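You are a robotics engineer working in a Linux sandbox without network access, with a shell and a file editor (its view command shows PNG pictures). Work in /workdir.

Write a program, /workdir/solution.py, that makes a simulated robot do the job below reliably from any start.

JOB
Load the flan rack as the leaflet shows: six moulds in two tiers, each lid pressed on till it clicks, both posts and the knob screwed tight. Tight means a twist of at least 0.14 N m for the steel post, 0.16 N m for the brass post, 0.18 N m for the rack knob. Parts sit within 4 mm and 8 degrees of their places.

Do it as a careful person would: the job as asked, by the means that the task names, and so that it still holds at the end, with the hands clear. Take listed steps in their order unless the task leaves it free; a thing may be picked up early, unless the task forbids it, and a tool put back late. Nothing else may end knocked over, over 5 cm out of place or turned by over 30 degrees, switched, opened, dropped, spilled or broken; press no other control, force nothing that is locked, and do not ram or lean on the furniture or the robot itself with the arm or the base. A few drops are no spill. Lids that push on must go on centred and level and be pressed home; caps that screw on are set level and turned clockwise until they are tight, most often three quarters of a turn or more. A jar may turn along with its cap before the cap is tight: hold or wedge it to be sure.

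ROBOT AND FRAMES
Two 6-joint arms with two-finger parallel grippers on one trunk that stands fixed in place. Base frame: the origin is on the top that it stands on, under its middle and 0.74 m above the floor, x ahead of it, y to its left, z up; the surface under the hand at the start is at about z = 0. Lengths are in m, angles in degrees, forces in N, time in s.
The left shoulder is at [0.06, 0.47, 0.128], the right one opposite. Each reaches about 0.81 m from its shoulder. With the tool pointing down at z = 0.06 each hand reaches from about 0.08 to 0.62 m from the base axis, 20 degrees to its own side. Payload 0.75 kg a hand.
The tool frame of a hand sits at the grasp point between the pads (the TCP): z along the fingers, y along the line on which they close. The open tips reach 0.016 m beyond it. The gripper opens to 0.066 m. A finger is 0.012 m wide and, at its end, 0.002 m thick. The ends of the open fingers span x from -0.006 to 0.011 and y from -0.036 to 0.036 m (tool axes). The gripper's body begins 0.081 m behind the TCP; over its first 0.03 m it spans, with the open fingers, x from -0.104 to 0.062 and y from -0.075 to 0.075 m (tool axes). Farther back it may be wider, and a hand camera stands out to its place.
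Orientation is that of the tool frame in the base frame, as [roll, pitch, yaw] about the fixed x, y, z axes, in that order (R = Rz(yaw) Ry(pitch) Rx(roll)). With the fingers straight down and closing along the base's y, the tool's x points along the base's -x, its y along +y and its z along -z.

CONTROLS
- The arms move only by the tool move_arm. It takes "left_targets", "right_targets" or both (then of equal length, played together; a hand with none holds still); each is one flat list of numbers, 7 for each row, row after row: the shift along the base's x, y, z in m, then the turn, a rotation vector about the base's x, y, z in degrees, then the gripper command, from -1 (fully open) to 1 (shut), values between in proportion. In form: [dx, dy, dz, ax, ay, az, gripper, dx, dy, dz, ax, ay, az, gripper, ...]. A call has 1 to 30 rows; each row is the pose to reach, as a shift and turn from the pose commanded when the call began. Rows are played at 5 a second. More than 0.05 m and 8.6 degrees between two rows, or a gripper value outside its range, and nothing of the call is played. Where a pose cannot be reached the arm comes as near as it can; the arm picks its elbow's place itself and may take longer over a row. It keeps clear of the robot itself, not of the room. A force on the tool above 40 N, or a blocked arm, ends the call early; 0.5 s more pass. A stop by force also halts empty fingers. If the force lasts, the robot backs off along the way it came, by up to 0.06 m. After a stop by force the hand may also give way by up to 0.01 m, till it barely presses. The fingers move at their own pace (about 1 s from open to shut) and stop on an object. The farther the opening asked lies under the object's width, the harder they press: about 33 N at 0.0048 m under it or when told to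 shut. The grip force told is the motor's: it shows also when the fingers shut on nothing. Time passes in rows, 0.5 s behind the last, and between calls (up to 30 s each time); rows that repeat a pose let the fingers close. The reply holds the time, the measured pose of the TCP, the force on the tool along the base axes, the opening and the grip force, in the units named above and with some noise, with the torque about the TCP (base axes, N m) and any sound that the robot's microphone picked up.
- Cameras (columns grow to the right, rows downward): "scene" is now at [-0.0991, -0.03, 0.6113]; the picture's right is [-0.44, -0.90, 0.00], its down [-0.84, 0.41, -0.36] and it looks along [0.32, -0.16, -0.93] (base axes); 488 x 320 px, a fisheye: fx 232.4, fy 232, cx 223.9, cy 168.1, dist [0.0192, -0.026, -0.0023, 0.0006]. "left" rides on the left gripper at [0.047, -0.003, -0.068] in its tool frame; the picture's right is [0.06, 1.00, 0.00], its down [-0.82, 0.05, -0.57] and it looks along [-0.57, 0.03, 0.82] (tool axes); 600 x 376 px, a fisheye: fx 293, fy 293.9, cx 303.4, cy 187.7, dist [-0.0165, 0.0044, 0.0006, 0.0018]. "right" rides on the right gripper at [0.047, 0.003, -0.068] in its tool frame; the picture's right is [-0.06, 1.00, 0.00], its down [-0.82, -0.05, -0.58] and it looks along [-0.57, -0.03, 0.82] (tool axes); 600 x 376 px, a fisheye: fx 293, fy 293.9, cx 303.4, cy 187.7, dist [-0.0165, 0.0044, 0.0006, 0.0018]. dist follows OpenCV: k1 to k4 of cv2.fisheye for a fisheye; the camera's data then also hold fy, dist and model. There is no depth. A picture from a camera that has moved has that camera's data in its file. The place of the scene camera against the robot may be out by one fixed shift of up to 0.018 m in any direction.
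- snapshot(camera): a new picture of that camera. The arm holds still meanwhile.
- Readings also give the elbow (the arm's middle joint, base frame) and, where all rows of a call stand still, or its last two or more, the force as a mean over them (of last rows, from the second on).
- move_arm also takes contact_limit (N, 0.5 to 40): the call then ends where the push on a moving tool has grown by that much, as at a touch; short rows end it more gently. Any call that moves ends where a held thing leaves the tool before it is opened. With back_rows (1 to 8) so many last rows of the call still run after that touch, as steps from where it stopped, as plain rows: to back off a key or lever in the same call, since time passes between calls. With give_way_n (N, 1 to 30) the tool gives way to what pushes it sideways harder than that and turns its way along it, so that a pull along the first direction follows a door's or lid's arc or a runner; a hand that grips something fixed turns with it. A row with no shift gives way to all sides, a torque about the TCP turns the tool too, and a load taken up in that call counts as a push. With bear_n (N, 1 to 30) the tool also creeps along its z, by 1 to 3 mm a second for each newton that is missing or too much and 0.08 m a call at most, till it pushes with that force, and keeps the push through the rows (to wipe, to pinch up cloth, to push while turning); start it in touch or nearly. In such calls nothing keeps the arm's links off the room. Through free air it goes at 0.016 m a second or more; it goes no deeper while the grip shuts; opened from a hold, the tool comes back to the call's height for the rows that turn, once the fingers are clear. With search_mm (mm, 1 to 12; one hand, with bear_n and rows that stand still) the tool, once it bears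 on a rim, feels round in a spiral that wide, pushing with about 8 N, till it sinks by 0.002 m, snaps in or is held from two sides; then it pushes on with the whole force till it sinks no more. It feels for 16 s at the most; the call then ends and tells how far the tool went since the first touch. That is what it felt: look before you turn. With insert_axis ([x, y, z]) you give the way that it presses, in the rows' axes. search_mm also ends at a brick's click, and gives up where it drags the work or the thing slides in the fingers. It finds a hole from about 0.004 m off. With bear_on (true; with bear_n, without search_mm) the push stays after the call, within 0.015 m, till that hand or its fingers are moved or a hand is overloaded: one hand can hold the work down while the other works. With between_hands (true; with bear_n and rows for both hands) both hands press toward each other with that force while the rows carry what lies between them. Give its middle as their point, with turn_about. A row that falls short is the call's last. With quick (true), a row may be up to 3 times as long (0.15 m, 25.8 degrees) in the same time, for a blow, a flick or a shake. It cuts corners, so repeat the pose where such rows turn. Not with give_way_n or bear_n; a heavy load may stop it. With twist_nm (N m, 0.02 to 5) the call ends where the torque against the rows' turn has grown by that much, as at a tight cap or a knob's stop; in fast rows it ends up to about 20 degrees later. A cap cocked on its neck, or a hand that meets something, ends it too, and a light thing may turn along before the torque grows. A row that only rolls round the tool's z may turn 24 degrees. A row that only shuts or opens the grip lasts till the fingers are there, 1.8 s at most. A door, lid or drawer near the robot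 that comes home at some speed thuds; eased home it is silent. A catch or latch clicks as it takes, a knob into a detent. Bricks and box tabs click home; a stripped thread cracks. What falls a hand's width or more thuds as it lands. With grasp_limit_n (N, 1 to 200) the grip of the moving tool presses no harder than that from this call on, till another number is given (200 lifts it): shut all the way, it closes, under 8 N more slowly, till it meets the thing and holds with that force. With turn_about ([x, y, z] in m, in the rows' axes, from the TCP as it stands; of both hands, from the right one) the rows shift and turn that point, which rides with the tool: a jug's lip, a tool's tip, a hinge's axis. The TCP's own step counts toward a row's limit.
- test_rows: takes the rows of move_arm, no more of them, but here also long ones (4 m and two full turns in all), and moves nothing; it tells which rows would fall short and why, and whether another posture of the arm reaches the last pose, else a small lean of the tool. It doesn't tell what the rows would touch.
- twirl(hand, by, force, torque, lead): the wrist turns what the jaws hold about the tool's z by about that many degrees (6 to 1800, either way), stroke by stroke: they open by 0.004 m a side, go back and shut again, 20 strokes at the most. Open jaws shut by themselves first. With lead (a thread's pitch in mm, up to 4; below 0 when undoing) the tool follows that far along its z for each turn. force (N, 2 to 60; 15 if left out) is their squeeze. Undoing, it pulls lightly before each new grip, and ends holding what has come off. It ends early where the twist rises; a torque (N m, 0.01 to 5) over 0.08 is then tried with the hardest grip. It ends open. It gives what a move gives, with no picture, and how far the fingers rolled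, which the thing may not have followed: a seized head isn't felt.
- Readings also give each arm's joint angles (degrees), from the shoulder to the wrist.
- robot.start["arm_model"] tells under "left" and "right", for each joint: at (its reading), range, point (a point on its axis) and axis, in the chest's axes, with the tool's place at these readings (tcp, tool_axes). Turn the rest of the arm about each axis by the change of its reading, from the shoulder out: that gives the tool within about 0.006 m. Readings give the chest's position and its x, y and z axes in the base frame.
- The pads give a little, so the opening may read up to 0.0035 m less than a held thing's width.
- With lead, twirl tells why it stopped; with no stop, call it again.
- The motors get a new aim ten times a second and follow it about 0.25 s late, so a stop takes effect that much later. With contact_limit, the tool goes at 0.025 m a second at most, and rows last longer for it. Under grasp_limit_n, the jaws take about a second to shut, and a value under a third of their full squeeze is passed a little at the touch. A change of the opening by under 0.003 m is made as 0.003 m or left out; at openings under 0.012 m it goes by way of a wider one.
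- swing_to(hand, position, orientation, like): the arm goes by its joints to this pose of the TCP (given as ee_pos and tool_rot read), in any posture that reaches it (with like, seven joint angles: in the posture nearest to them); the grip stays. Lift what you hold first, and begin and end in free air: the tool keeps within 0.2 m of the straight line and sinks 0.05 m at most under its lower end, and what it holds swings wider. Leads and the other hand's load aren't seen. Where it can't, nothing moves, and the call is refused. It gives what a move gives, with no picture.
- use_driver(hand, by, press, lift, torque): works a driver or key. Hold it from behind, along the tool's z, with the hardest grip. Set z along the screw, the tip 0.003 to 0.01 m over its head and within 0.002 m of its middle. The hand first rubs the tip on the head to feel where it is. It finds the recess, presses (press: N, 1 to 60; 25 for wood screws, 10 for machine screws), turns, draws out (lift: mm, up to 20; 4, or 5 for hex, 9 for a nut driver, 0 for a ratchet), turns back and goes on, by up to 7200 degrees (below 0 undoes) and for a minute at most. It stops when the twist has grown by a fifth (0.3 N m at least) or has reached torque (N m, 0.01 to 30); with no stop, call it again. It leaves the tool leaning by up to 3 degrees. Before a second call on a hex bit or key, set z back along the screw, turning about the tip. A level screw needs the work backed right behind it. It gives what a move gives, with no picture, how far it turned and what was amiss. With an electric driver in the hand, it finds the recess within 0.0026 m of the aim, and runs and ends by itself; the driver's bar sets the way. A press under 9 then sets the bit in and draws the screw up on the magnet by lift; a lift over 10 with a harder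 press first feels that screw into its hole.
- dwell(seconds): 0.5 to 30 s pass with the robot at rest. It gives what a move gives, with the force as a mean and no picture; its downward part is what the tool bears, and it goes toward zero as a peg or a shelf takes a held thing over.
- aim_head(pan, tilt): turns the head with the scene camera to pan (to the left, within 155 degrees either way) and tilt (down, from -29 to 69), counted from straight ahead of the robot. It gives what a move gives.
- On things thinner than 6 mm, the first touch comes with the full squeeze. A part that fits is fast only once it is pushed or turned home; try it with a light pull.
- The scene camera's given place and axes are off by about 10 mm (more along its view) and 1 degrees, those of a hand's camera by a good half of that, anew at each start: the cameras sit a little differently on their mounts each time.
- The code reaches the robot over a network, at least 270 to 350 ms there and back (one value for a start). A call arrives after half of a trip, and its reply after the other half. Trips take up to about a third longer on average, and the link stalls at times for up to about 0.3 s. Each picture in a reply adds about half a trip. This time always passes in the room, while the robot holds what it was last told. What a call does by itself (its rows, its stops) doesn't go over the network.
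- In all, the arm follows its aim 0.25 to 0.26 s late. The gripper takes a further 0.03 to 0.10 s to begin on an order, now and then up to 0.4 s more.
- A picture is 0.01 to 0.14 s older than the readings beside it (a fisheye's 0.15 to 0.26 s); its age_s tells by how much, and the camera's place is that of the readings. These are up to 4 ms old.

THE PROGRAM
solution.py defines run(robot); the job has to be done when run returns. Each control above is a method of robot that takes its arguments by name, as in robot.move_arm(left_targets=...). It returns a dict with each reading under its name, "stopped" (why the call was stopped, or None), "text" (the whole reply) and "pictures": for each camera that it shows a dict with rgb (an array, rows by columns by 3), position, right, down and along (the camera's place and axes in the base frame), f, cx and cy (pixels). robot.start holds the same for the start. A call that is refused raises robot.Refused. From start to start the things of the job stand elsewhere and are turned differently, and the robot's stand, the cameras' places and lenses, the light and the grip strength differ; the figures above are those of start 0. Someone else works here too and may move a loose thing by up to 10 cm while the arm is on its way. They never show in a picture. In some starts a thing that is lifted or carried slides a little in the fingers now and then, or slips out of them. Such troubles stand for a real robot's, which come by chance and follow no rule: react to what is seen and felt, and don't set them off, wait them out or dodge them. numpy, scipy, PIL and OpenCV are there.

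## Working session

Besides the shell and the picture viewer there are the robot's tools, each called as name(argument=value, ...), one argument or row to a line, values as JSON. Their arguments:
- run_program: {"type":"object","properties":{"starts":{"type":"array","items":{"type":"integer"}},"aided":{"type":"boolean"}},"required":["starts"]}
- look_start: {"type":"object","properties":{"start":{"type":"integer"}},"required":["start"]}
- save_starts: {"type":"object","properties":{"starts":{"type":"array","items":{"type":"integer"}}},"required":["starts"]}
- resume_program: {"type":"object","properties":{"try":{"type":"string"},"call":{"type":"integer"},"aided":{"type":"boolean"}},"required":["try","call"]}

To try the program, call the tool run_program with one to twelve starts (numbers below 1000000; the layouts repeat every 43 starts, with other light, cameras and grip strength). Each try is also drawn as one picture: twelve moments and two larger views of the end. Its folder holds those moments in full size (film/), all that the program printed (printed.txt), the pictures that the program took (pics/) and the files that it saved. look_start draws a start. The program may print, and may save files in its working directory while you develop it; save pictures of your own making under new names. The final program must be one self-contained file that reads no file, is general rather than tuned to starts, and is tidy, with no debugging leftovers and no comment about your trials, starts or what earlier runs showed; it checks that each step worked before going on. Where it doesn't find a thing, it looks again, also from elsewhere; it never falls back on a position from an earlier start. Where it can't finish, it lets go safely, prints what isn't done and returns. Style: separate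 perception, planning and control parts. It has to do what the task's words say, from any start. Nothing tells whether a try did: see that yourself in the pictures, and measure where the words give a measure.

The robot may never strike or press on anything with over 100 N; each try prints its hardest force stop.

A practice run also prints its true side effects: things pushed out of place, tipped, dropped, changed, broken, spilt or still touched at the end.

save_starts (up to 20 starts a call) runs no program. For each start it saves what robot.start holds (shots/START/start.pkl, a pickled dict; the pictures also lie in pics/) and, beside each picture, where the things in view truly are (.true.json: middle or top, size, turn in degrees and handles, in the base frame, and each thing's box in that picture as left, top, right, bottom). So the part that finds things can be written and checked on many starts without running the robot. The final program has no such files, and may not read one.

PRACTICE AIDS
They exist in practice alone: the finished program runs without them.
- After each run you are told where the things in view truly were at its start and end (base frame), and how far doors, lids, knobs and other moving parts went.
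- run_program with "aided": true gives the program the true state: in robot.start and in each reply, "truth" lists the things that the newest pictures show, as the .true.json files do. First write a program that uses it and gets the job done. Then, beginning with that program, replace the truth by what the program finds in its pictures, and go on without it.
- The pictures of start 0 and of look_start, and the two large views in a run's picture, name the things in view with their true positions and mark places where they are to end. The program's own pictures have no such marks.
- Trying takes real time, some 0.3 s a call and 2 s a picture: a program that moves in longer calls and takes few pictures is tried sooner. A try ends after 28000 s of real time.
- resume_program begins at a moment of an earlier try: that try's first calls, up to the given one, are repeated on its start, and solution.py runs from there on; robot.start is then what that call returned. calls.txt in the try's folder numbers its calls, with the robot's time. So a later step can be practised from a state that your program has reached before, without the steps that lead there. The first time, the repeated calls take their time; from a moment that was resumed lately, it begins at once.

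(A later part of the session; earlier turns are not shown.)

```bash
cd /workdir && wc -l src/*.py dev/*.py && cat src/a_geometry.py src/b_picture.py
```

```text
   184 src/a_geometry.py
   157 src/b_picture.py
   338 src/c_parts.py
   440 src/d_search.py
   251 src/e_plan.py
   301 src/f_arm.py
   603 src/g_job.py
    37 dev/drop2.py
    31 dev/drop_test.py
    30 dev/e1.py
    42 dev/e2.py
   158 dev/e3.py
   224 dev/e4.py
    54 dev/e5.py
    27 dev/e_fine.py
    18 dev/exp_more.py
    26 dev/exp_twist.py
   176 dev/harness.py
    30 dev/kin.py
    42 dev/load_test.py
    44 dev/press_test.py
    43 dev/press_test2.py
   137 dev/tmp_parts.py
    58 dev/vis.py
    39 dev/x0.py
  3490 total
"""Load the flan rack: two tiers of three lidded moulds, two posts, shelf, cover and knob.

The file has five parts: geometry, perception, planning, control and the job itself.
Poses are 4 x 4 matrices in the robot's base frame; lengths are in m, angles in rad.
"""
from collections import namedtuple
from functools import partial
from itertools import product

import cv2
import numpy as np
from scipy.ndimage import gaussian_filter1d, maximum_filter1d
from scipy.optimize import least_squares
from scipy.spatial.transform import Rotation

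# ======================================================================================
# Geometry
# ======================================================================================
MM = 0.001
DEG = np.pi / 180
UP = np.array([0.0, 0.0, 1.0])


class Trouble(Exception):
    """A step did not work."""


def rot(vector):
    return cv2.Rodrigues(np.array(vector, float))[0]


def rotvec(matrix):
    return Rotation.from_matrix(matrix).as_rotvec()


def pose(position=(0, 0, 0), rotation=None):
    frame = np.eye(4)
    frame[:3, 3] = position
    if rotation is not None:
        frame[:3, :3] = rotation
    return frame


def inverse(frame):
    return pose(-frame[:3, :3].T @ frame[:3, 3], frame[:3, :3].T)


def apply(frame, points):
    return np.asarray(points) @ frame[:3, :3].T + frame[:3, 3]


def nudged(frame, step):
    """The frame shifted by step[:3] and turned about its own origin by step[3:]."""
    return pose(frame[:3, 3] + step[:3], rot(step[3:]) @ frame[:3, :3])


def step_between(start, end):
    return np.r_[end[:3, 3] - start[:3, 3], rotvec(end[:3, :3] @ start[:3, :3].T)]


def raised(frame, height):
    return pose(frame[:3, 3] + height * UP, frame[:3, :3])


def upright(position, yaw=0.0):
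    return pose(position, rot(yaw * UP))


def yaw_of(frame):
    return np.arctan2(frame[1, 0] - frame[0, 1], frame[0, 0] + frame[1, 1])


def tilt_of(frame):
    return np.arccos(np.clip(frame[2, 2], -1, 1))


def wrap(angle, period=2 * np.pi):
    return (angle + period / 2) % period - period / 2


def heading(angle):
    return np.stack([np.cos(angle), np.sin(angle), 0 * angle], -1)


def flat_distance(a, b):
    return np.hypot(a[0] - b[0], a[1] - b[1])


def span(half, step):
    count = int(round(half / step))
    return np.arange(-count, count + 1) * step


def turned(frame, yaw):
    """The frame turned about its own z."""
    return frame @ upright((0, 0, 0), yaw)


def tool_rotation(yaw, lean=0.0):
    """Fingers down, the camera looking toward yaw, the tips leaning that way by lean."""
    return rot(yaw * UP) @ rot([0, -lean, 0]) @ np.diag([-1.0, 1.0, -1.0])


def tool_yaw(tool):
    return yaw_of(tool[:3, :3] @ tool_rotation(0))


class Kinematics:
    """The six moving joints of one arm, from the robot's own arm model.

    swing and spin tell which way the first joint turns about the vertical, and the last about the tool's z.
    """

    JOINTS = [0, 1, 3, 4, 5, 6]
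    STRAIGHTEST = 14 * DEG

    def __init__(self, model, chest):
        def pick(key):
            return np.array(model[key], float)[self.JOINTS]
        self.home = pick('at') * DEG
        self.points = pick('point') + chest
        self.axes = pick('axis') / np.linalg.norm(pick('axis'), axis=1)[:, None]
        self.low, self.high = pick('range').T * DEG
        axes = Rotation.from_matrix(np.array(model['tool_axes']).T).as_matrix()
        self.tool = pose(np.array(model['tcp']) + chest, axes)
        self.axes[5] = axes[:, 2] * np.sign(self.axes[5] @ axes[:, 2])
        self.points[5] = self.tool[:3, 3]
        self.shoulder = self.points[1]
        self.swing, self.spin = np.sign(self.axes[0, 2]), np.sign(self.axes[5] @ axes[:, 2])
        self.wrist = np.r_[apply(inverse(self.tool), self.points[4]), 1]
        self.longest = self.stretch(self.forward(np.r_[self.home[:2], self.STRAIGHTEST, self.home[3:]]))

    def chain(self, q):
        """The tool's pose and its Jacobian."""
        turn, shift, points, axes = np.eye(3), np.zeros(3), [], []
        for axis, point, angle in zip(self.axes, self.points, q - self.home):
            points.append(turn @ point + shift)
            axes.append(turn @ axis)
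            turn = turn @ rot(axis * angle)
            shift = points[-1] - turn @ point
        tool = pose(shift, turn) @ self.tool
        return tool, np.vstack([np.cross(axes, tool[:3, 3] - points).T, np.array(axes).T])

    def forward(self, q):
        return self.chain(q)[0]

    def stretch(self, tools):
        """How far from the shoulder the wrist is at these tool poses."""
        return np.linalg.norm((tools @ self.wrist)[..., :3] - self.shoulder, axis=-1)

    def drawn_in(self, tool, spare=0.0):
        """The pose, shifted level toward the shoulder if need be, so that the arm has this much reach to spare."""
        wrist = (tool @ self.wrist)[:3]
        reach = np.sqrt(max((self.longest - spare) ** 2 - (wrist[2] - self.shoulder[2]) ** 2, 0))
        return pose(min(reach - flat_distance(wrist, self.shoulder), 0) * heading(self.azimuth(wrist))) @ tool

    def bends(self, tools):
        """By how much the wrist is bent at these poses; negative where the forearm has to roll over for it."""
        upper, fore = (np.linalg.norm(np.cross(self.points[k] - self.points[2], self.axes[2])) for k in (1, 4))
        wrists, length = tools @ self.wrist, self.stretch(tools)
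        slope = np.arcsin((wrists[:, 2] - self.shoulder[2]) / length) - np.arccos(
            np.minimum((fore ** 2 + length ** 2 - upper ** 2) / (2 * fore * length), 1))
        ahead, up = (tools[:, :3, 2] * heading(self.azimuth(wrists.T))).sum(1), tools[:, 2, 2]
        along, down = ahead * np.cos(slope) + up * np.sin(slope), ahead * np.sin(slope) - up * np.cos(slope)
        return np.arccos(np.clip(along, -1, 1)) * np.sign(down + 0.1)

    def azimuth(self, point):
        return np.arctan2(point[1] - self.shoulder[1], point[0] - self.shoulder[0])

    def roll(self, tool):
        """How far the camera looks away from the direction in which the arm reaches."""
        return wrap(tool_yaw(tool) - self.azimuth(tool @ self.wrist))

    def solve(self, target, seed):
        """Joint angles near the seed that give this pose, or None."""
        q = np.array(seed, float)
        for _ in range(25):
            tool, jacobian = self.chain(q)
            error = step_between(tool, target)
            if np.abs(error).max() < 1e-6:
                return q
            change = np.linalg.solve(jacobian.T @ jacobian + 1e-7 * np.eye(6), jacobian.T @ error)
            q += change * min(1.0, 0.5 / np.abs(change).max())
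        return None


# ======================================================================================
# Perception: pictures and edge fitting
# ======================================================================================
Edges = namedtuple('Edges', 'points along outward channel sign strength')
Fit = namedtuple('Fit', 'pose support matches spread')


class Picture:
    """A fisheye picture with the pose of its camera (x right, y down, z along the view)."""

    def __init__(self, data, camera=None, joints=None, gap=None):
        self.camera, self.joints, self.gap = camera, joints, gap
        self.rgb = data['rgb'].astype(np.float32)
        self.focal = np.array([data['f'], data.get('fy', data['f'])])
        self.centre = np.array([data['cx'], data['cy']])
        self.dist = np.array(data['dist'], float)
        axes = np.array([data['right'], data['down'], data['along']], float).T
        self.pose = pose(data['position'], Rotation.from_matrix(axes).as_matrix())
        self.channels = {}
        self.hidden = np.zeros(self.rgb.shape[:2], np.float32)

    def pixels(self, points):
        """Pixels of points given in the camera's frame."""
        radius = np.maximum(np.hypot(points[..., 0], points[..., 1]), 1e-9)
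        angle = np.arctan2(radius, points[..., 2])
        bent = angle * (1 + angle ** 2 * np.polyval(self.dist[::-1], np.minimum(angle, 1.4) ** 2))
        return points[..., :2] * (bent / radius)[..., None] * self.focal + self.centre

    def project(self, points):
        return self.pixels(apply(inverse(self.pose), points))

    def channel(self, name):
        if name not in self.channels:
            red, green, blue = self.rgb.transpose(2, 0, 1)
            total = red + green + blue + 30
            self.channels[name] = {
                'colour': lambda: self.rgb,
                'light': lambda: total / 300,
                'shade': lambda: np.log(total),
                'red': lambda: 3 * (red - green) / total,
                'yellow': lambda: (6 * green - red - 5 * blue) / total,
                'warm': lambda: 3 * (red - blue) / total,
                'lively': lambda: self.channel('shade') + self.channel('yellow'),
            }[name]()
        return self.channels[name]

    def softened(self, name):
        if (name, 'soft') not in self.channels:
            self.channels[name, 'soft'] = cv2.GaussianBlur(self.channel(name), (0, 0), 1.1)
        return self.channels[name, 'soft']

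    def sample(self, image, pixels):
        grid = pixels.reshape(-1, pixels.shape[-2], 2).astype(np.float32)
        values = cv2.remap(image, grid[..., 0], grid[..., 1], cv2.INTER_LINEAR,
                           borderMode=cv2.BORDER_REPLICATE)
        return values.reshape(pixels.shape[:-1] + image.shape[2:])

    def shows(self, pixels):
        """Which pixels lie inside the lens's image and are not behind the fingers."""
        height, width = self.hidden.shape
        inside = np.all((pixels > 3) & (pixels < [width - 4, height - 4]), axis=-1)
        inside &= np.linalg.norm((pixels - self.centre) / self.focal, axis=-1) < 1.04
        return inside & (self.sample(self.hidden, pixels) < 0.01)

    def find_edges(self, frame, edges, reach):
        """Search across each model edge; gives the pixels found, their normals and masks."""
        local = inverse(self.pose) @ frame
        at = self.pixels(apply(local, edges.points))
        along = self.pixels(apply(local, edges.points + 1e-4 * edges.along)) - at
        along /= np.linalg.norm(along, axis=1)[:, None] + 1e-12
        normal = along[:, ::-1] * [1, -1]
        outward = self.pixels(apply(local, edges.points + 1e-4 * edges.outward)) - at
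        normal *= np.where((outward * normal).sum(1) < 0, -1, 1)[:, None]
        offsets = np.arange(-reach - 2, reach + 2.01, 0.5)
        grid = at[:, None] + offsets[None, :, None] * normal[:, None]
        image = self.channel(edges.channel)
        profile = sum(self.sample(image, grid + side * along[:, None])
                      for side in (-1.5, -0.5, 0.5, 1.5)) / 4
        slope = 2 * gaussian_filter1d(profile, 1.6, axis=1, order=1, mode='nearest')
        if edges.channel == 'colour':
            slope = np.linalg.norm(slope, axis=2) / (profile.mean((1, 2))[:, None] + 10)
        slope = slope * edges.sign if edges.sign else np.abs(slope)
        merit = slope * np.exp(-0.5 * (offsets / (1.2 * reach)) ** 2)
        best = merit[:, 4:-4].argmax(1) + 4
        before, peak, after = (slope[np.arange(len(at)), best + k] for k in (-1, 0, 1))
        fine = np.clip(0.5 * (before - after) / (before - 2 * peak + after - 1e-12), -0.5, 0.5)
        found = at + (offsets[best] + 0.5 * fine)[:, None] * normal
        visible = self.shows(at)
        good = (peak >= np.maximum(before, after)) & (peak > edges.strength)
        return found, normal, visible & good & self.shows(found), visible


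def circle_edges(radius, height, channel, sign, strength, count=72, centre=(0, 0)):
    outward = heading(np.arange(count) * 2 * np.pi / count)
    points = radius * outward + [centre[0], centre[1], height]
    return Edges(points, np.cross(UP, outward), outward, channel, sign, strength)


def line_edges(start, end, outward, channel, sign, strength, count=12, margin=0.1):
    start, end = np.array(start, float), np.array(end, float)
    points = start + np.linspace(margin, 1 - margin, count)[:, None] * (end - start)
    along = np.tile((end - start) / np.linalg.norm(end - start), (count, 1))
    return Edges(points, along, np.tile(outward, (count, 1)), channel, sign, strength)


def only(edges, keep):
    return edges._replace(points=edges.points[keep], along=edges.along[keep],
                          outward=edges.outward[keep])


def facing(edges, eye):
    """How squarely each edge's outward side faces the eye, seen from above (tangent of the angle)."""
    sight = eye - edges.points
    return (sight * edges.outward).sum(1) / np.maximum(np.abs(sight[:, 2]), 1e-6)


def fit_edges(picture, model, guess, sigma, reaches, covered=None):
    """Fit a pose so that the model's edges lie on those in the picture.

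    model(eye) lists the edges seen from a point in the model's frame; sigma is how far the
    pose may lie from the guess; covered(points) tells which points other parts hide.
    """
    step, to_camera = np.zeros(6), inverse(picture.pose)
    for reach in reaches:
        frame = nudged(guess, step)
        matches, visible = [], 0
        for edges in model(apply(inverse(frame), picture.pose[:3, 3])):
            if covered is not None and len(edges.points):
                edges = only(edges, ~covered(apply(frame, edges.points)))
            if len(edges.points):
                found, normal, good, shown = picture.find_edges(frame, edges, reach)
                matches.append(np.hstack([edges.points, found, normal])[good])
                visible += shown.sum()
        if sum(map(len, matches)) < 8:
            return Fit(guess, 0.0, 0, sigma)
        points, found, normal = np.split(np.vstack(matches), [3, 5], axis=1)

        def misses(change):
            seen = picture.pixels(apply(to_camera @ nudged(guess, change), points))
            return ((seen - found) * normal).sum(1)

        for scale in np.maximum(reach * np.array([0.6, 0.35, 0.2, 0.12, 0.12]), 0.35):
            miss = misses(step)
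            slopes = np.array([misses(step + 1e-6 * unit) - miss for unit in np.eye(6)]).T / 1e-6
            weight = 1 / (1 + (miss / scale) ** 2) / max(scale, 0.6) ** 2
            information = slopes.T @ (slopes * weight[:, None])
            step = step - np.linalg.solve(information + np.diag(sigma ** -2.0),
                                          slopes.T @ (weight * miss) + step / sigma ** 2)
    close = (np.abs(misses(step)) < 0.9).sum()
    spread = np.sqrt(np.diag(np.linalg.inv(information + np.diag(sigma ** -2.0))))
    return Fit(nudged(guess, step), close / max(visible, 1), close, spread)


def sigmas(flat, height, tilt, turn=1e-6):
    return np.array([flat, flat, height, tilt, tilt, turn], float)
```

```bash
cd /workdir && cat src/c_parts.py
```

```text
# ======================================================================================
# Perception: the parts (each in its own frame, with the origin in the middle of its foot)
# ======================================================================================
PLATE_RADIUS = 90 * MM
RING_CIRCLE, HOLE_CIRCLE = 56 * MM, 70 * MM
BASE_TOP = 14 * MM
SHEET = 2 * MM
HUB_TOP = 14 * MM
STEEL_BODY, BRASS_BODY, STUD = 68 * MM, 57 * MM, 24 * MM
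MOULD_TOP = 42 * MM
TRAY_FLOOR = 6 * MM
FULL_GAP = 66 * MM
TRUNK_RADIUS, MOUNT_RADIUS = 50 * MM, 110 * MM


def arc(radius, height, eye, low=-np.inf, high=np.inf, channel='colour', sign=1, strength=0.03,
        count=48, centre=(0, 0)):
    """That part of a circle whose outside faces the eye by between low and high."""
    edges = circle_edges(radius, height, channel, sign, strength, count, centre)
    faces = facing(edges, eye)
    return only(edges, (faces > low) & (faces < high))


def flanks(bottom, top, eye, count=12):
    """The two outlines of an upright cylinder or cone; its bottom and top are each a radius and a height."""
    spread = np.arccos(min(bottom[0] / np.hypot(eye[0], eye[1]), 1.0))
    sides = heading(np.arctan2(eye[1], eye[0]) + np.array([spread, -spread]))
    return [line_edges(bottom[0] * side + bottom[1] * UP, top[0] * side + top[1] * UP, side, 'colour', 1, 0.025,
                       count) for side in sides]


def ring_centres(top):
    return RING_CIRCLE * heading(np.arange(3) * 120 * DEG) + top * UP


def ring_edges(top, eye):
    walls = ((23.1, 0, -np.inf, -0.1, -1), (24.5, 6.8, -np.inf, -0.1, 1),
             (26, 0, 0.3, np.inf, 1), (26, 6.8, 0.3, np.inf, -1))
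    return [arc(radius * MM, top + height * MM, eye, low, high, 'shade', sign, 0.03, 40, centre)
            for centre in ring_centres(top) for radius, height, low, high, sign in walls]


def hub_edges(eye):
    return [arc(11 * MM, HUB_TOP, eye, strength=0.02, count=36),
            arc(3.5 * MM, HUB_TOP, eye, count=24)]


def base_edges(eye):
    return [arc(PLATE_RADIUS, BASE_TOP, eye, channel='warm', strength=0.02, count=120)
            ] + ring_edges(BASE_TOP, eye)


def ringed_edges(eye):
    return [arc(PLATE_RADIUS, SHEET, eye, count=120)] + ring_edges(SHEET, eye)


def shelf_edges(eye):
    holes = [arc(3.8 * MM, SHEET, eye, count=10, centre=radius * MM * way)
             for radius in (40, 57.8, 75.9) for way in heading(np.array([60, 180, 300]) * DEG)]
    return ringed_edges(eye) + hub_edges(eye) + holes


def hubbed_edges(eye):
    return [arc(PLATE_RADIUS, SHEET, eye, count=120)] + hub_edges(eye)


def cover_edges(eye):
    holes = [arc(4.2 * MM, SHEET, eye, low=0, channel='warm', sign=-1, strength=0.04, count=12, centre=centre)
             for centre in HOLE_CIRCLE * heading(np.arange(12) * 30 * DEG)]
    return [arc(PLATE_RADIUS, SHEET, eye, channel='warm', strength=0.04, count=120)] + hub_edges(eye) + holes


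def mould_edges(eye):
    return [arc(26.5 * MM, MOULD_TOP, eye, channel='yellow', sign=-1, strength=0.04, count=72)]


def close_mould_edges(eye):
    return [arc(26.4 * MM, MOULD_TOP, eye, low=-0.3, channel='yellow', sign=-1, strength=0.04, count=72),
            arc(26.8 * MM, MOULD_TOP, eye, high=0.1, strength=0.02, count=72),
            arc(24.7 * MM, 35.8 * MM, eye, high=-0.2, channel='shade', strength=0.015, count=72),
            arc(22 * MM, 0, eye, low=0.3)]


def lid_edges(eye):
    return [arc(29.8 * MM, 6 * MM, eye, high=0, channel='red', sign=-1, count=72),
            arc(29.8 * MM, 0, eye, low=0.02, channel='red', sign=-1, count=72),
            arc(8.6 * MM, 20.7 * MM, eye, channel='shade', sign=0, strength=0.02, count=30)]


def close_lid_edges(eye):
    return [arc(29.8 * MM, 6 * MM, eye, channel='red', sign=-1, count=72),
            arc(8.2 * MM, 21 * MM, eye, channel='shade', strength=0.012, count=30)]


def post_edges(radius, body, eye):
    shoulder = arc(radius, body, eye, count=40)
    stud = [(np.eye(4), 3 * MM, body, body + STUD)]
    return ([only(shoulder, ~behind(eye, shoulder.points, stud)), arc(radius, 0, eye, low=0.15, count=30),
             arc(3 * MM, body + STUD - MM, eye, high=-0.1, count=20)]
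            + flanks((radius, 0), (radius, body), eye, 20) + flanks((3 * MM, body), (3 * MM, body + STUD), eye, 10))


def knob_edges(eye):
    return [arc(16.4 * MM, 25 * MM, eye, high=-0.05, channel='shade', count=60),
            arc(16.65 * MM, 15.4 * MM, eye, low=0.08, strength=0.02, count=60)]


def side_edges(sections, eye):
    """The outline of a part that lies on its side; each of its sections is a cylinder or a cone."""
    edges = []
    for bottom, top in sections:
        edges += flanks(bottom, top, eye, int((top[1] - bottom[1]) / (1.8 * MM)))
        for (radius, height), outward in ((bottom, -1), (top, 1)):
            in_view = (eye[2] - height) * outward > 0.25 * np.hypot(eye[0], eye[1])
            edges.append(arc(radius, height, eye, low=-np.inf if in_view else 0, count=int(1.8 * radius / MM)))
    return edges


def lies(frame):
    return tilt_of(frame) > 45 * DEG


def at_rest(frame, slight):
    """The frame of a part at rest: upright, if its tilt is slight. If it lies, its y is level."""
    if lies(frame):
        return pose(frame[:3, 3], rot(np.arctan2(frame[1, 2], frame[0, 2]) * UP) @ rot([0, tilt_of(frame), 0]))
    return frame if tilt_of(frame) > slight else upright(frame[:3, 3], yaw_of(frame))


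class Kind:
    """A sort of part. Sizes are given in mm and degrees.

    solids are its cylinders (radius, from, to) and period the turn after which it looks the same.
    edges(eye) lists what shows of it, and held_edges(eye) what it is found by in the fingers.
    It is gripped where it is width wide, with the finger tips at the height tips, with squeeze N
    and the hand leaning by lean at most. It first meets its seat at the height entry over it, and
    sinks to the height rest; the next part sits on it at the height bears. twist is the torque
    in N m at which it is tight, if it is screwed on; drag is how far it is turned along when
    the part on it is tightened. If it can fall over, it then lies tilted by prone and shows its
    sections (radius and height at the bottom, and at the top).
    """

    def __init__(self, name, solids, edges, held_edges=None, period=0, width=0, tips=0, squeeze=0, lean=0,
                 entry=0, rest=0, bears=0, twist=0, drag=0, prone=0, sections=()):
        self.name, self.squeeze, self.twist = name, squeeze, twist
        self.edges, self.held_edges = edges, held_edges or edges
        self.side_edges = partial(side_edges, np.reshape(sections, (-1, 2, 2)) * MM)
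        self.solids = [tuple(size * MM for size in solid) for solid in solids]
        self.width, self.tips, self.entry, self.rest, self.bears = np.array([width, tips, entry, rest, bears]) * MM
        self.period, self.lean, self.drag, self.prone = np.array([period, lean, drag, prone]) * DEG
        self.radius, self.height = max(solid[0] for solid in self.solids), self.solids[-1][2]
        self.opening = min(self.width + 18 * MM, FULL_GAP)
        self.clear = self.height - self.tips + 8 * MM

    def outline(self, frame):
        """The edges that show of it in this pose, however it is turned about its own axis."""
        return self.side_edges if lies(frame) else self.held_edges if self.period else self.edges


RINGED = Kind('ringed plate', [(90, 0, 2)], ringed_edges, period=120)
BASE = Kind('base', [(90, 0, 14), (3, 14, 26)], base_edges, period=120, bears=14)
SHELF = Kind('shelf', [(90, 0, 2), (11, 2, 14)], shelf_edges, hubbed_edges, period=120,
             width=22, tips=4, squeeze=30, lean=32, entry=24, bears=14, drag=1.5)
COVER = Kind('cover', [(90, 0, 2), (11, 2, 14)], cover_edges, hubbed_edges, period=30,
             width=22, tips=4, squeeze=30, lean=32, entry=24, bears=14, drag=7.5)
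MOULD = Kind('mould', [(24, 0, 20), (27, 20, 42)], mould_edges, close_mould_edges,
             width=51, tips=22, squeeze=15, lean=16, entry=7, bears=36.8,
             prone=84, sections=[(22, 0, 26.6, 42)])
LID = Kind('lid', [(30, 0, 7), (8.7, 7, 21)], lid_edges, close_lid_edges,
           width=16, tips=9.5, squeeze=25, lean=16, entry=5, rest=2)
STEEL = Kind('steel post', [(9.5, 0, 68), (3, 68, 92)], partial(post_edges, 9.17 * MM, STEEL_BODY),
             width=19, tips=48, squeeze=40, lean=12, entry=12, rest=4.5, bears=68, twist=0.14,
             prone=90, sections=[(9.3, 0, 9.3, 68), (3, 68, 3, 92)])
BRASS = Kind('brass post', [(9.5, 0, 57), (3, 57, 81)], partial(post_edges, 9.28 * MM, BRASS_BODY),
             width=19, tips=36, squeeze=40, lean=12, entry=10, rest=4, bears=57, twist=0.16,
             prone=90, sections=[(9.3, 0, 9.3, 57), (3, 57, 3, 81)])
KNOB = Kind('knob', [(11, 0, 15), (16.7, 15, 27)], knob_edges,
            width=33, tips=13, squeeze=20, lean=16, entry=10, rest=6.3, twist=0.18,
            prone=70, sections=[(11, 0, 11, 13), (16.6, 15, 16.4, 25)])
STOCK = {COVER: 1, SHELF: 1, MOULD: 6, LID: 6, BRASS: 1, KNOB: 1, STEEL: 1}


class Thing:
    """A part, where it was last seen, and its home: the place on the table to which it can go back.

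    It is staged once one hand has put it ready for the other.
    """

    def __init__(self, of_kind, at):
        self.kind, self.pose, self.home, self.staged = of_kind, at, at, False

    @property
    def position(self):
        return self.pose[:3, 3]

    @property
    def extent(self):
        """The points under and over its middle that are as low and as high as it reaches."""
        half, tilt = self.kind.height / 2, tilt_of(self.pose)
        return apply(self.pose, half * UP) + np.outer([-1, 1], UP) * (half * np.cos(tilt) + self.kind.radius * np.sin(tilt))

    @property
    def clear(self):
        """How far over the place where they grip it the fingers pass freely."""
        return self.kind.radius + 22 * MM if lies(self.pose) else self.kind.clear

    def solids(self):
        return [(self.pose,) + solid for solid in self.kind.solids]


class Rack:
    """The base and the parts that have been put on it, in their order."""

    def __init__(self, base):
        self.base, self.parts, self.level = base, [base], base.position[2]

    def level_pose(self):
        return upright([*self.base.position[:2], self.level], yaw_of(self.base.pose))

    def move_to(self, base_pose):
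        for part in self.parts[1:]:
            part.pose = base_pose @ inverse(self.base.pose) @ part.pose
        self.base.pose = base_pose

    def bears(self, thing):
        return flat_distance(thing.position, self.base.position) < PLATE_RADIUS

    def tier(self):
        """The uppermost plate and what stands on it, in the base's frame."""
        tier = self.parts[max(k for k, part in enumerate(self.parts) if part.kind.period):]
        return [Thing(part.kind, inverse(self.base.pose) @ part.pose) for part in tier]

    def open_mould(self):
        """The first mould without a lid, while the lids of a tier are put on."""
        return self.parts[-3]

    def seat(self, kind):
        """Where the next part belongs, in the base's frame. Of the free rings the farthest comes first."""
        tier = self.tier()
        if kind is MOULD:
            rings = [tier[0].pose @ pose(centre) for centre in ring_centres(tier[0].kind.solids[0][2])]
            free = [ring for ring in rings if all(flat_distance(ring[:3, 3], part.position) > 20 * MM for part in tier)]
            return max(free, key=lambda ring: (self.base.pose @ ring)[0, 3])
        under = tier[-3] if kind is LID else tier[0] if kind.twist else next(p for p in tier if p.kind.twist)
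        return upright(under.position + under.kind.bears * UP, kind.drag)

    def edges(self, eye):
        """The edges that show of the uppermost tier, in the base's frame."""
        tier, groups = self.tier(), {}
        for part in tier:
            others = solids_of(other for other in tier[1:] if other is not part)
            for edges in part.kind.edges(apply(inverse(part.pose), eye)):
                points, turn = apply(part.pose, edges.points), part.pose[:3, :3].T
                rows = np.hstack([points, edges.along @ turn, edges.outward @ turn])
                groups.setdefault(edges[3:], []).append(rows[~behind(eye, points, others)])
        return [Edges(*np.split(np.vstack(rows), 3, axis=1), *look) for look, rows in groups.items()]


def solids_of(things):
    return [solid for thing in things for solid in thing.solids()]


def behind(eye, points, solids, margin=1.2 * MM):
    """Which points have one of the cylinders between them and the eye."""
    hidden = np.zeros(len(points), bool)
    for frame, radius, low, high in solids:
        start = apply(inverse(frame), eye)
        sight = apply(inverse(frame), points) - start
        crossings = (np.array([[low], [high]]) - start[2]) / np.where(sight[:, 2] == 0, 1e-9, sight[:, 2])
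        enter, leave = np.clip(np.sort(crossings, axis=0), 0, 0.998)
        nearest = np.clip(-sight[:, :2] @ start[:2] / ((sight[:, :2] ** 2).sum(1) + 1e-12), enter, leave)
        miss = np.linalg.norm(start[:2] + nearest[:, None] * sight[:, :2], axis=1)
        hidden |= (leave > enter) & (miss < radius + margin)
    return hidden


# ======================================================================================
# Perception: the robot's own fingers
# ======================================================================================
TIP = np.array([2.5, 0, 16]) * MM


def finger_corners(gap, side, heights):
    """The four corners of a finger's cross-section, at these heights over its tip (tool frame)."""
    front, back = -1.42 * MM - 0.36 * heights, 8.53 * MM + 0.192 * heights
    inner, outer = gap / 2 + 0.1 * heights, gap / 2 + 1.68 * MM + 0.46 * heights
    return np.array([np.c_[x, side * y, TIP[2] - heights]
                     for x, y in ((front, inner), (back, inner), (back, outer), (front, outer))])


def finger_edges(gap):
    edges = []
    for side in (1, -1):
        front, back, outer, _ = finger_corners(gap, side, np.array([0, 25, 40]) * MM)
        edges += [line_edges(back[0], front[0], [0, -side, 0], 'light', 1, 0.04, 10, 0.2),
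                  line_edges(front[0], front[2], [0, -side, 0], 'light', 1, 0.04, 20, 0.06),
                  line_edges(outer[0], outer[1], [1, side, 0], 'light', 1, 0.04, 16, 0.06)]
    return edges


def hide_fingers(picture, tool, gap):
    mask = np.zeros(picture.hidden.shape, np.uint8)
    for side in (1, -1):
        outline = picture.project(apply(tool, finger_corners(gap, side, np.arange(0, 73, 8) * MM)))
        for k in range(outline.shape[1] - 1):
            hull = cv2.convexHull(outline[:, k:k + 2].reshape(-1, 2).round().astype(np.int32))
            cv2.fillConvexPoly(mask, hull, 1)
    picture.hidden = cv2.dilate(mask, np.ones((9, 9), np.uint8)).astype(np.float32)


def locate_fingers(picture, tool):
    picture.hidden[:] = 0
    edges = finger_edges(picture.gap)
    points, outward = (np.vstack([e[field] for e in edges]) for field in (0, 2))
    steps = np.arange(-15, 15.1, 1.5) * MM
    shifts = np.stack(np.meshgrid(steps, steps, steps), -1).reshape(-1, 1, 3)
    outside, inside = (picture.sample(picture.channel('shade'),
                                      picture.project(apply(tool, points + shifts + side * outward)))
                       for side in (1.2 * MM, -1.2 * MM))
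    best = shifts[np.clip(outside - inside, -1, 1).sum(1).argmax(), 0]
    return fit_edges(picture, lambda eye: edges, tool @ pose(best),
                     sigmas(10 * MM, 10 * MM, 0.7 * DEG, 0.7 * DEG), (6, 4, 2, 2))


def finger_mount(pictures, kin, offsets):
    """The camera's pose in the frame of the fingers, from a picture that shows them well."""
    best, mount = 0.5, None
    for picture in pictures:
        fit = locate_fingers(picture, kin.forward(picture.joints + offsets))
        if fit.support > best:
            best, mount = fit.support, inverse(fit.pose) @ picture.pose
        if best > 0.93:
            break
    if mount is None:
        raise Trouble('the fingers do not show')
    return mount
```

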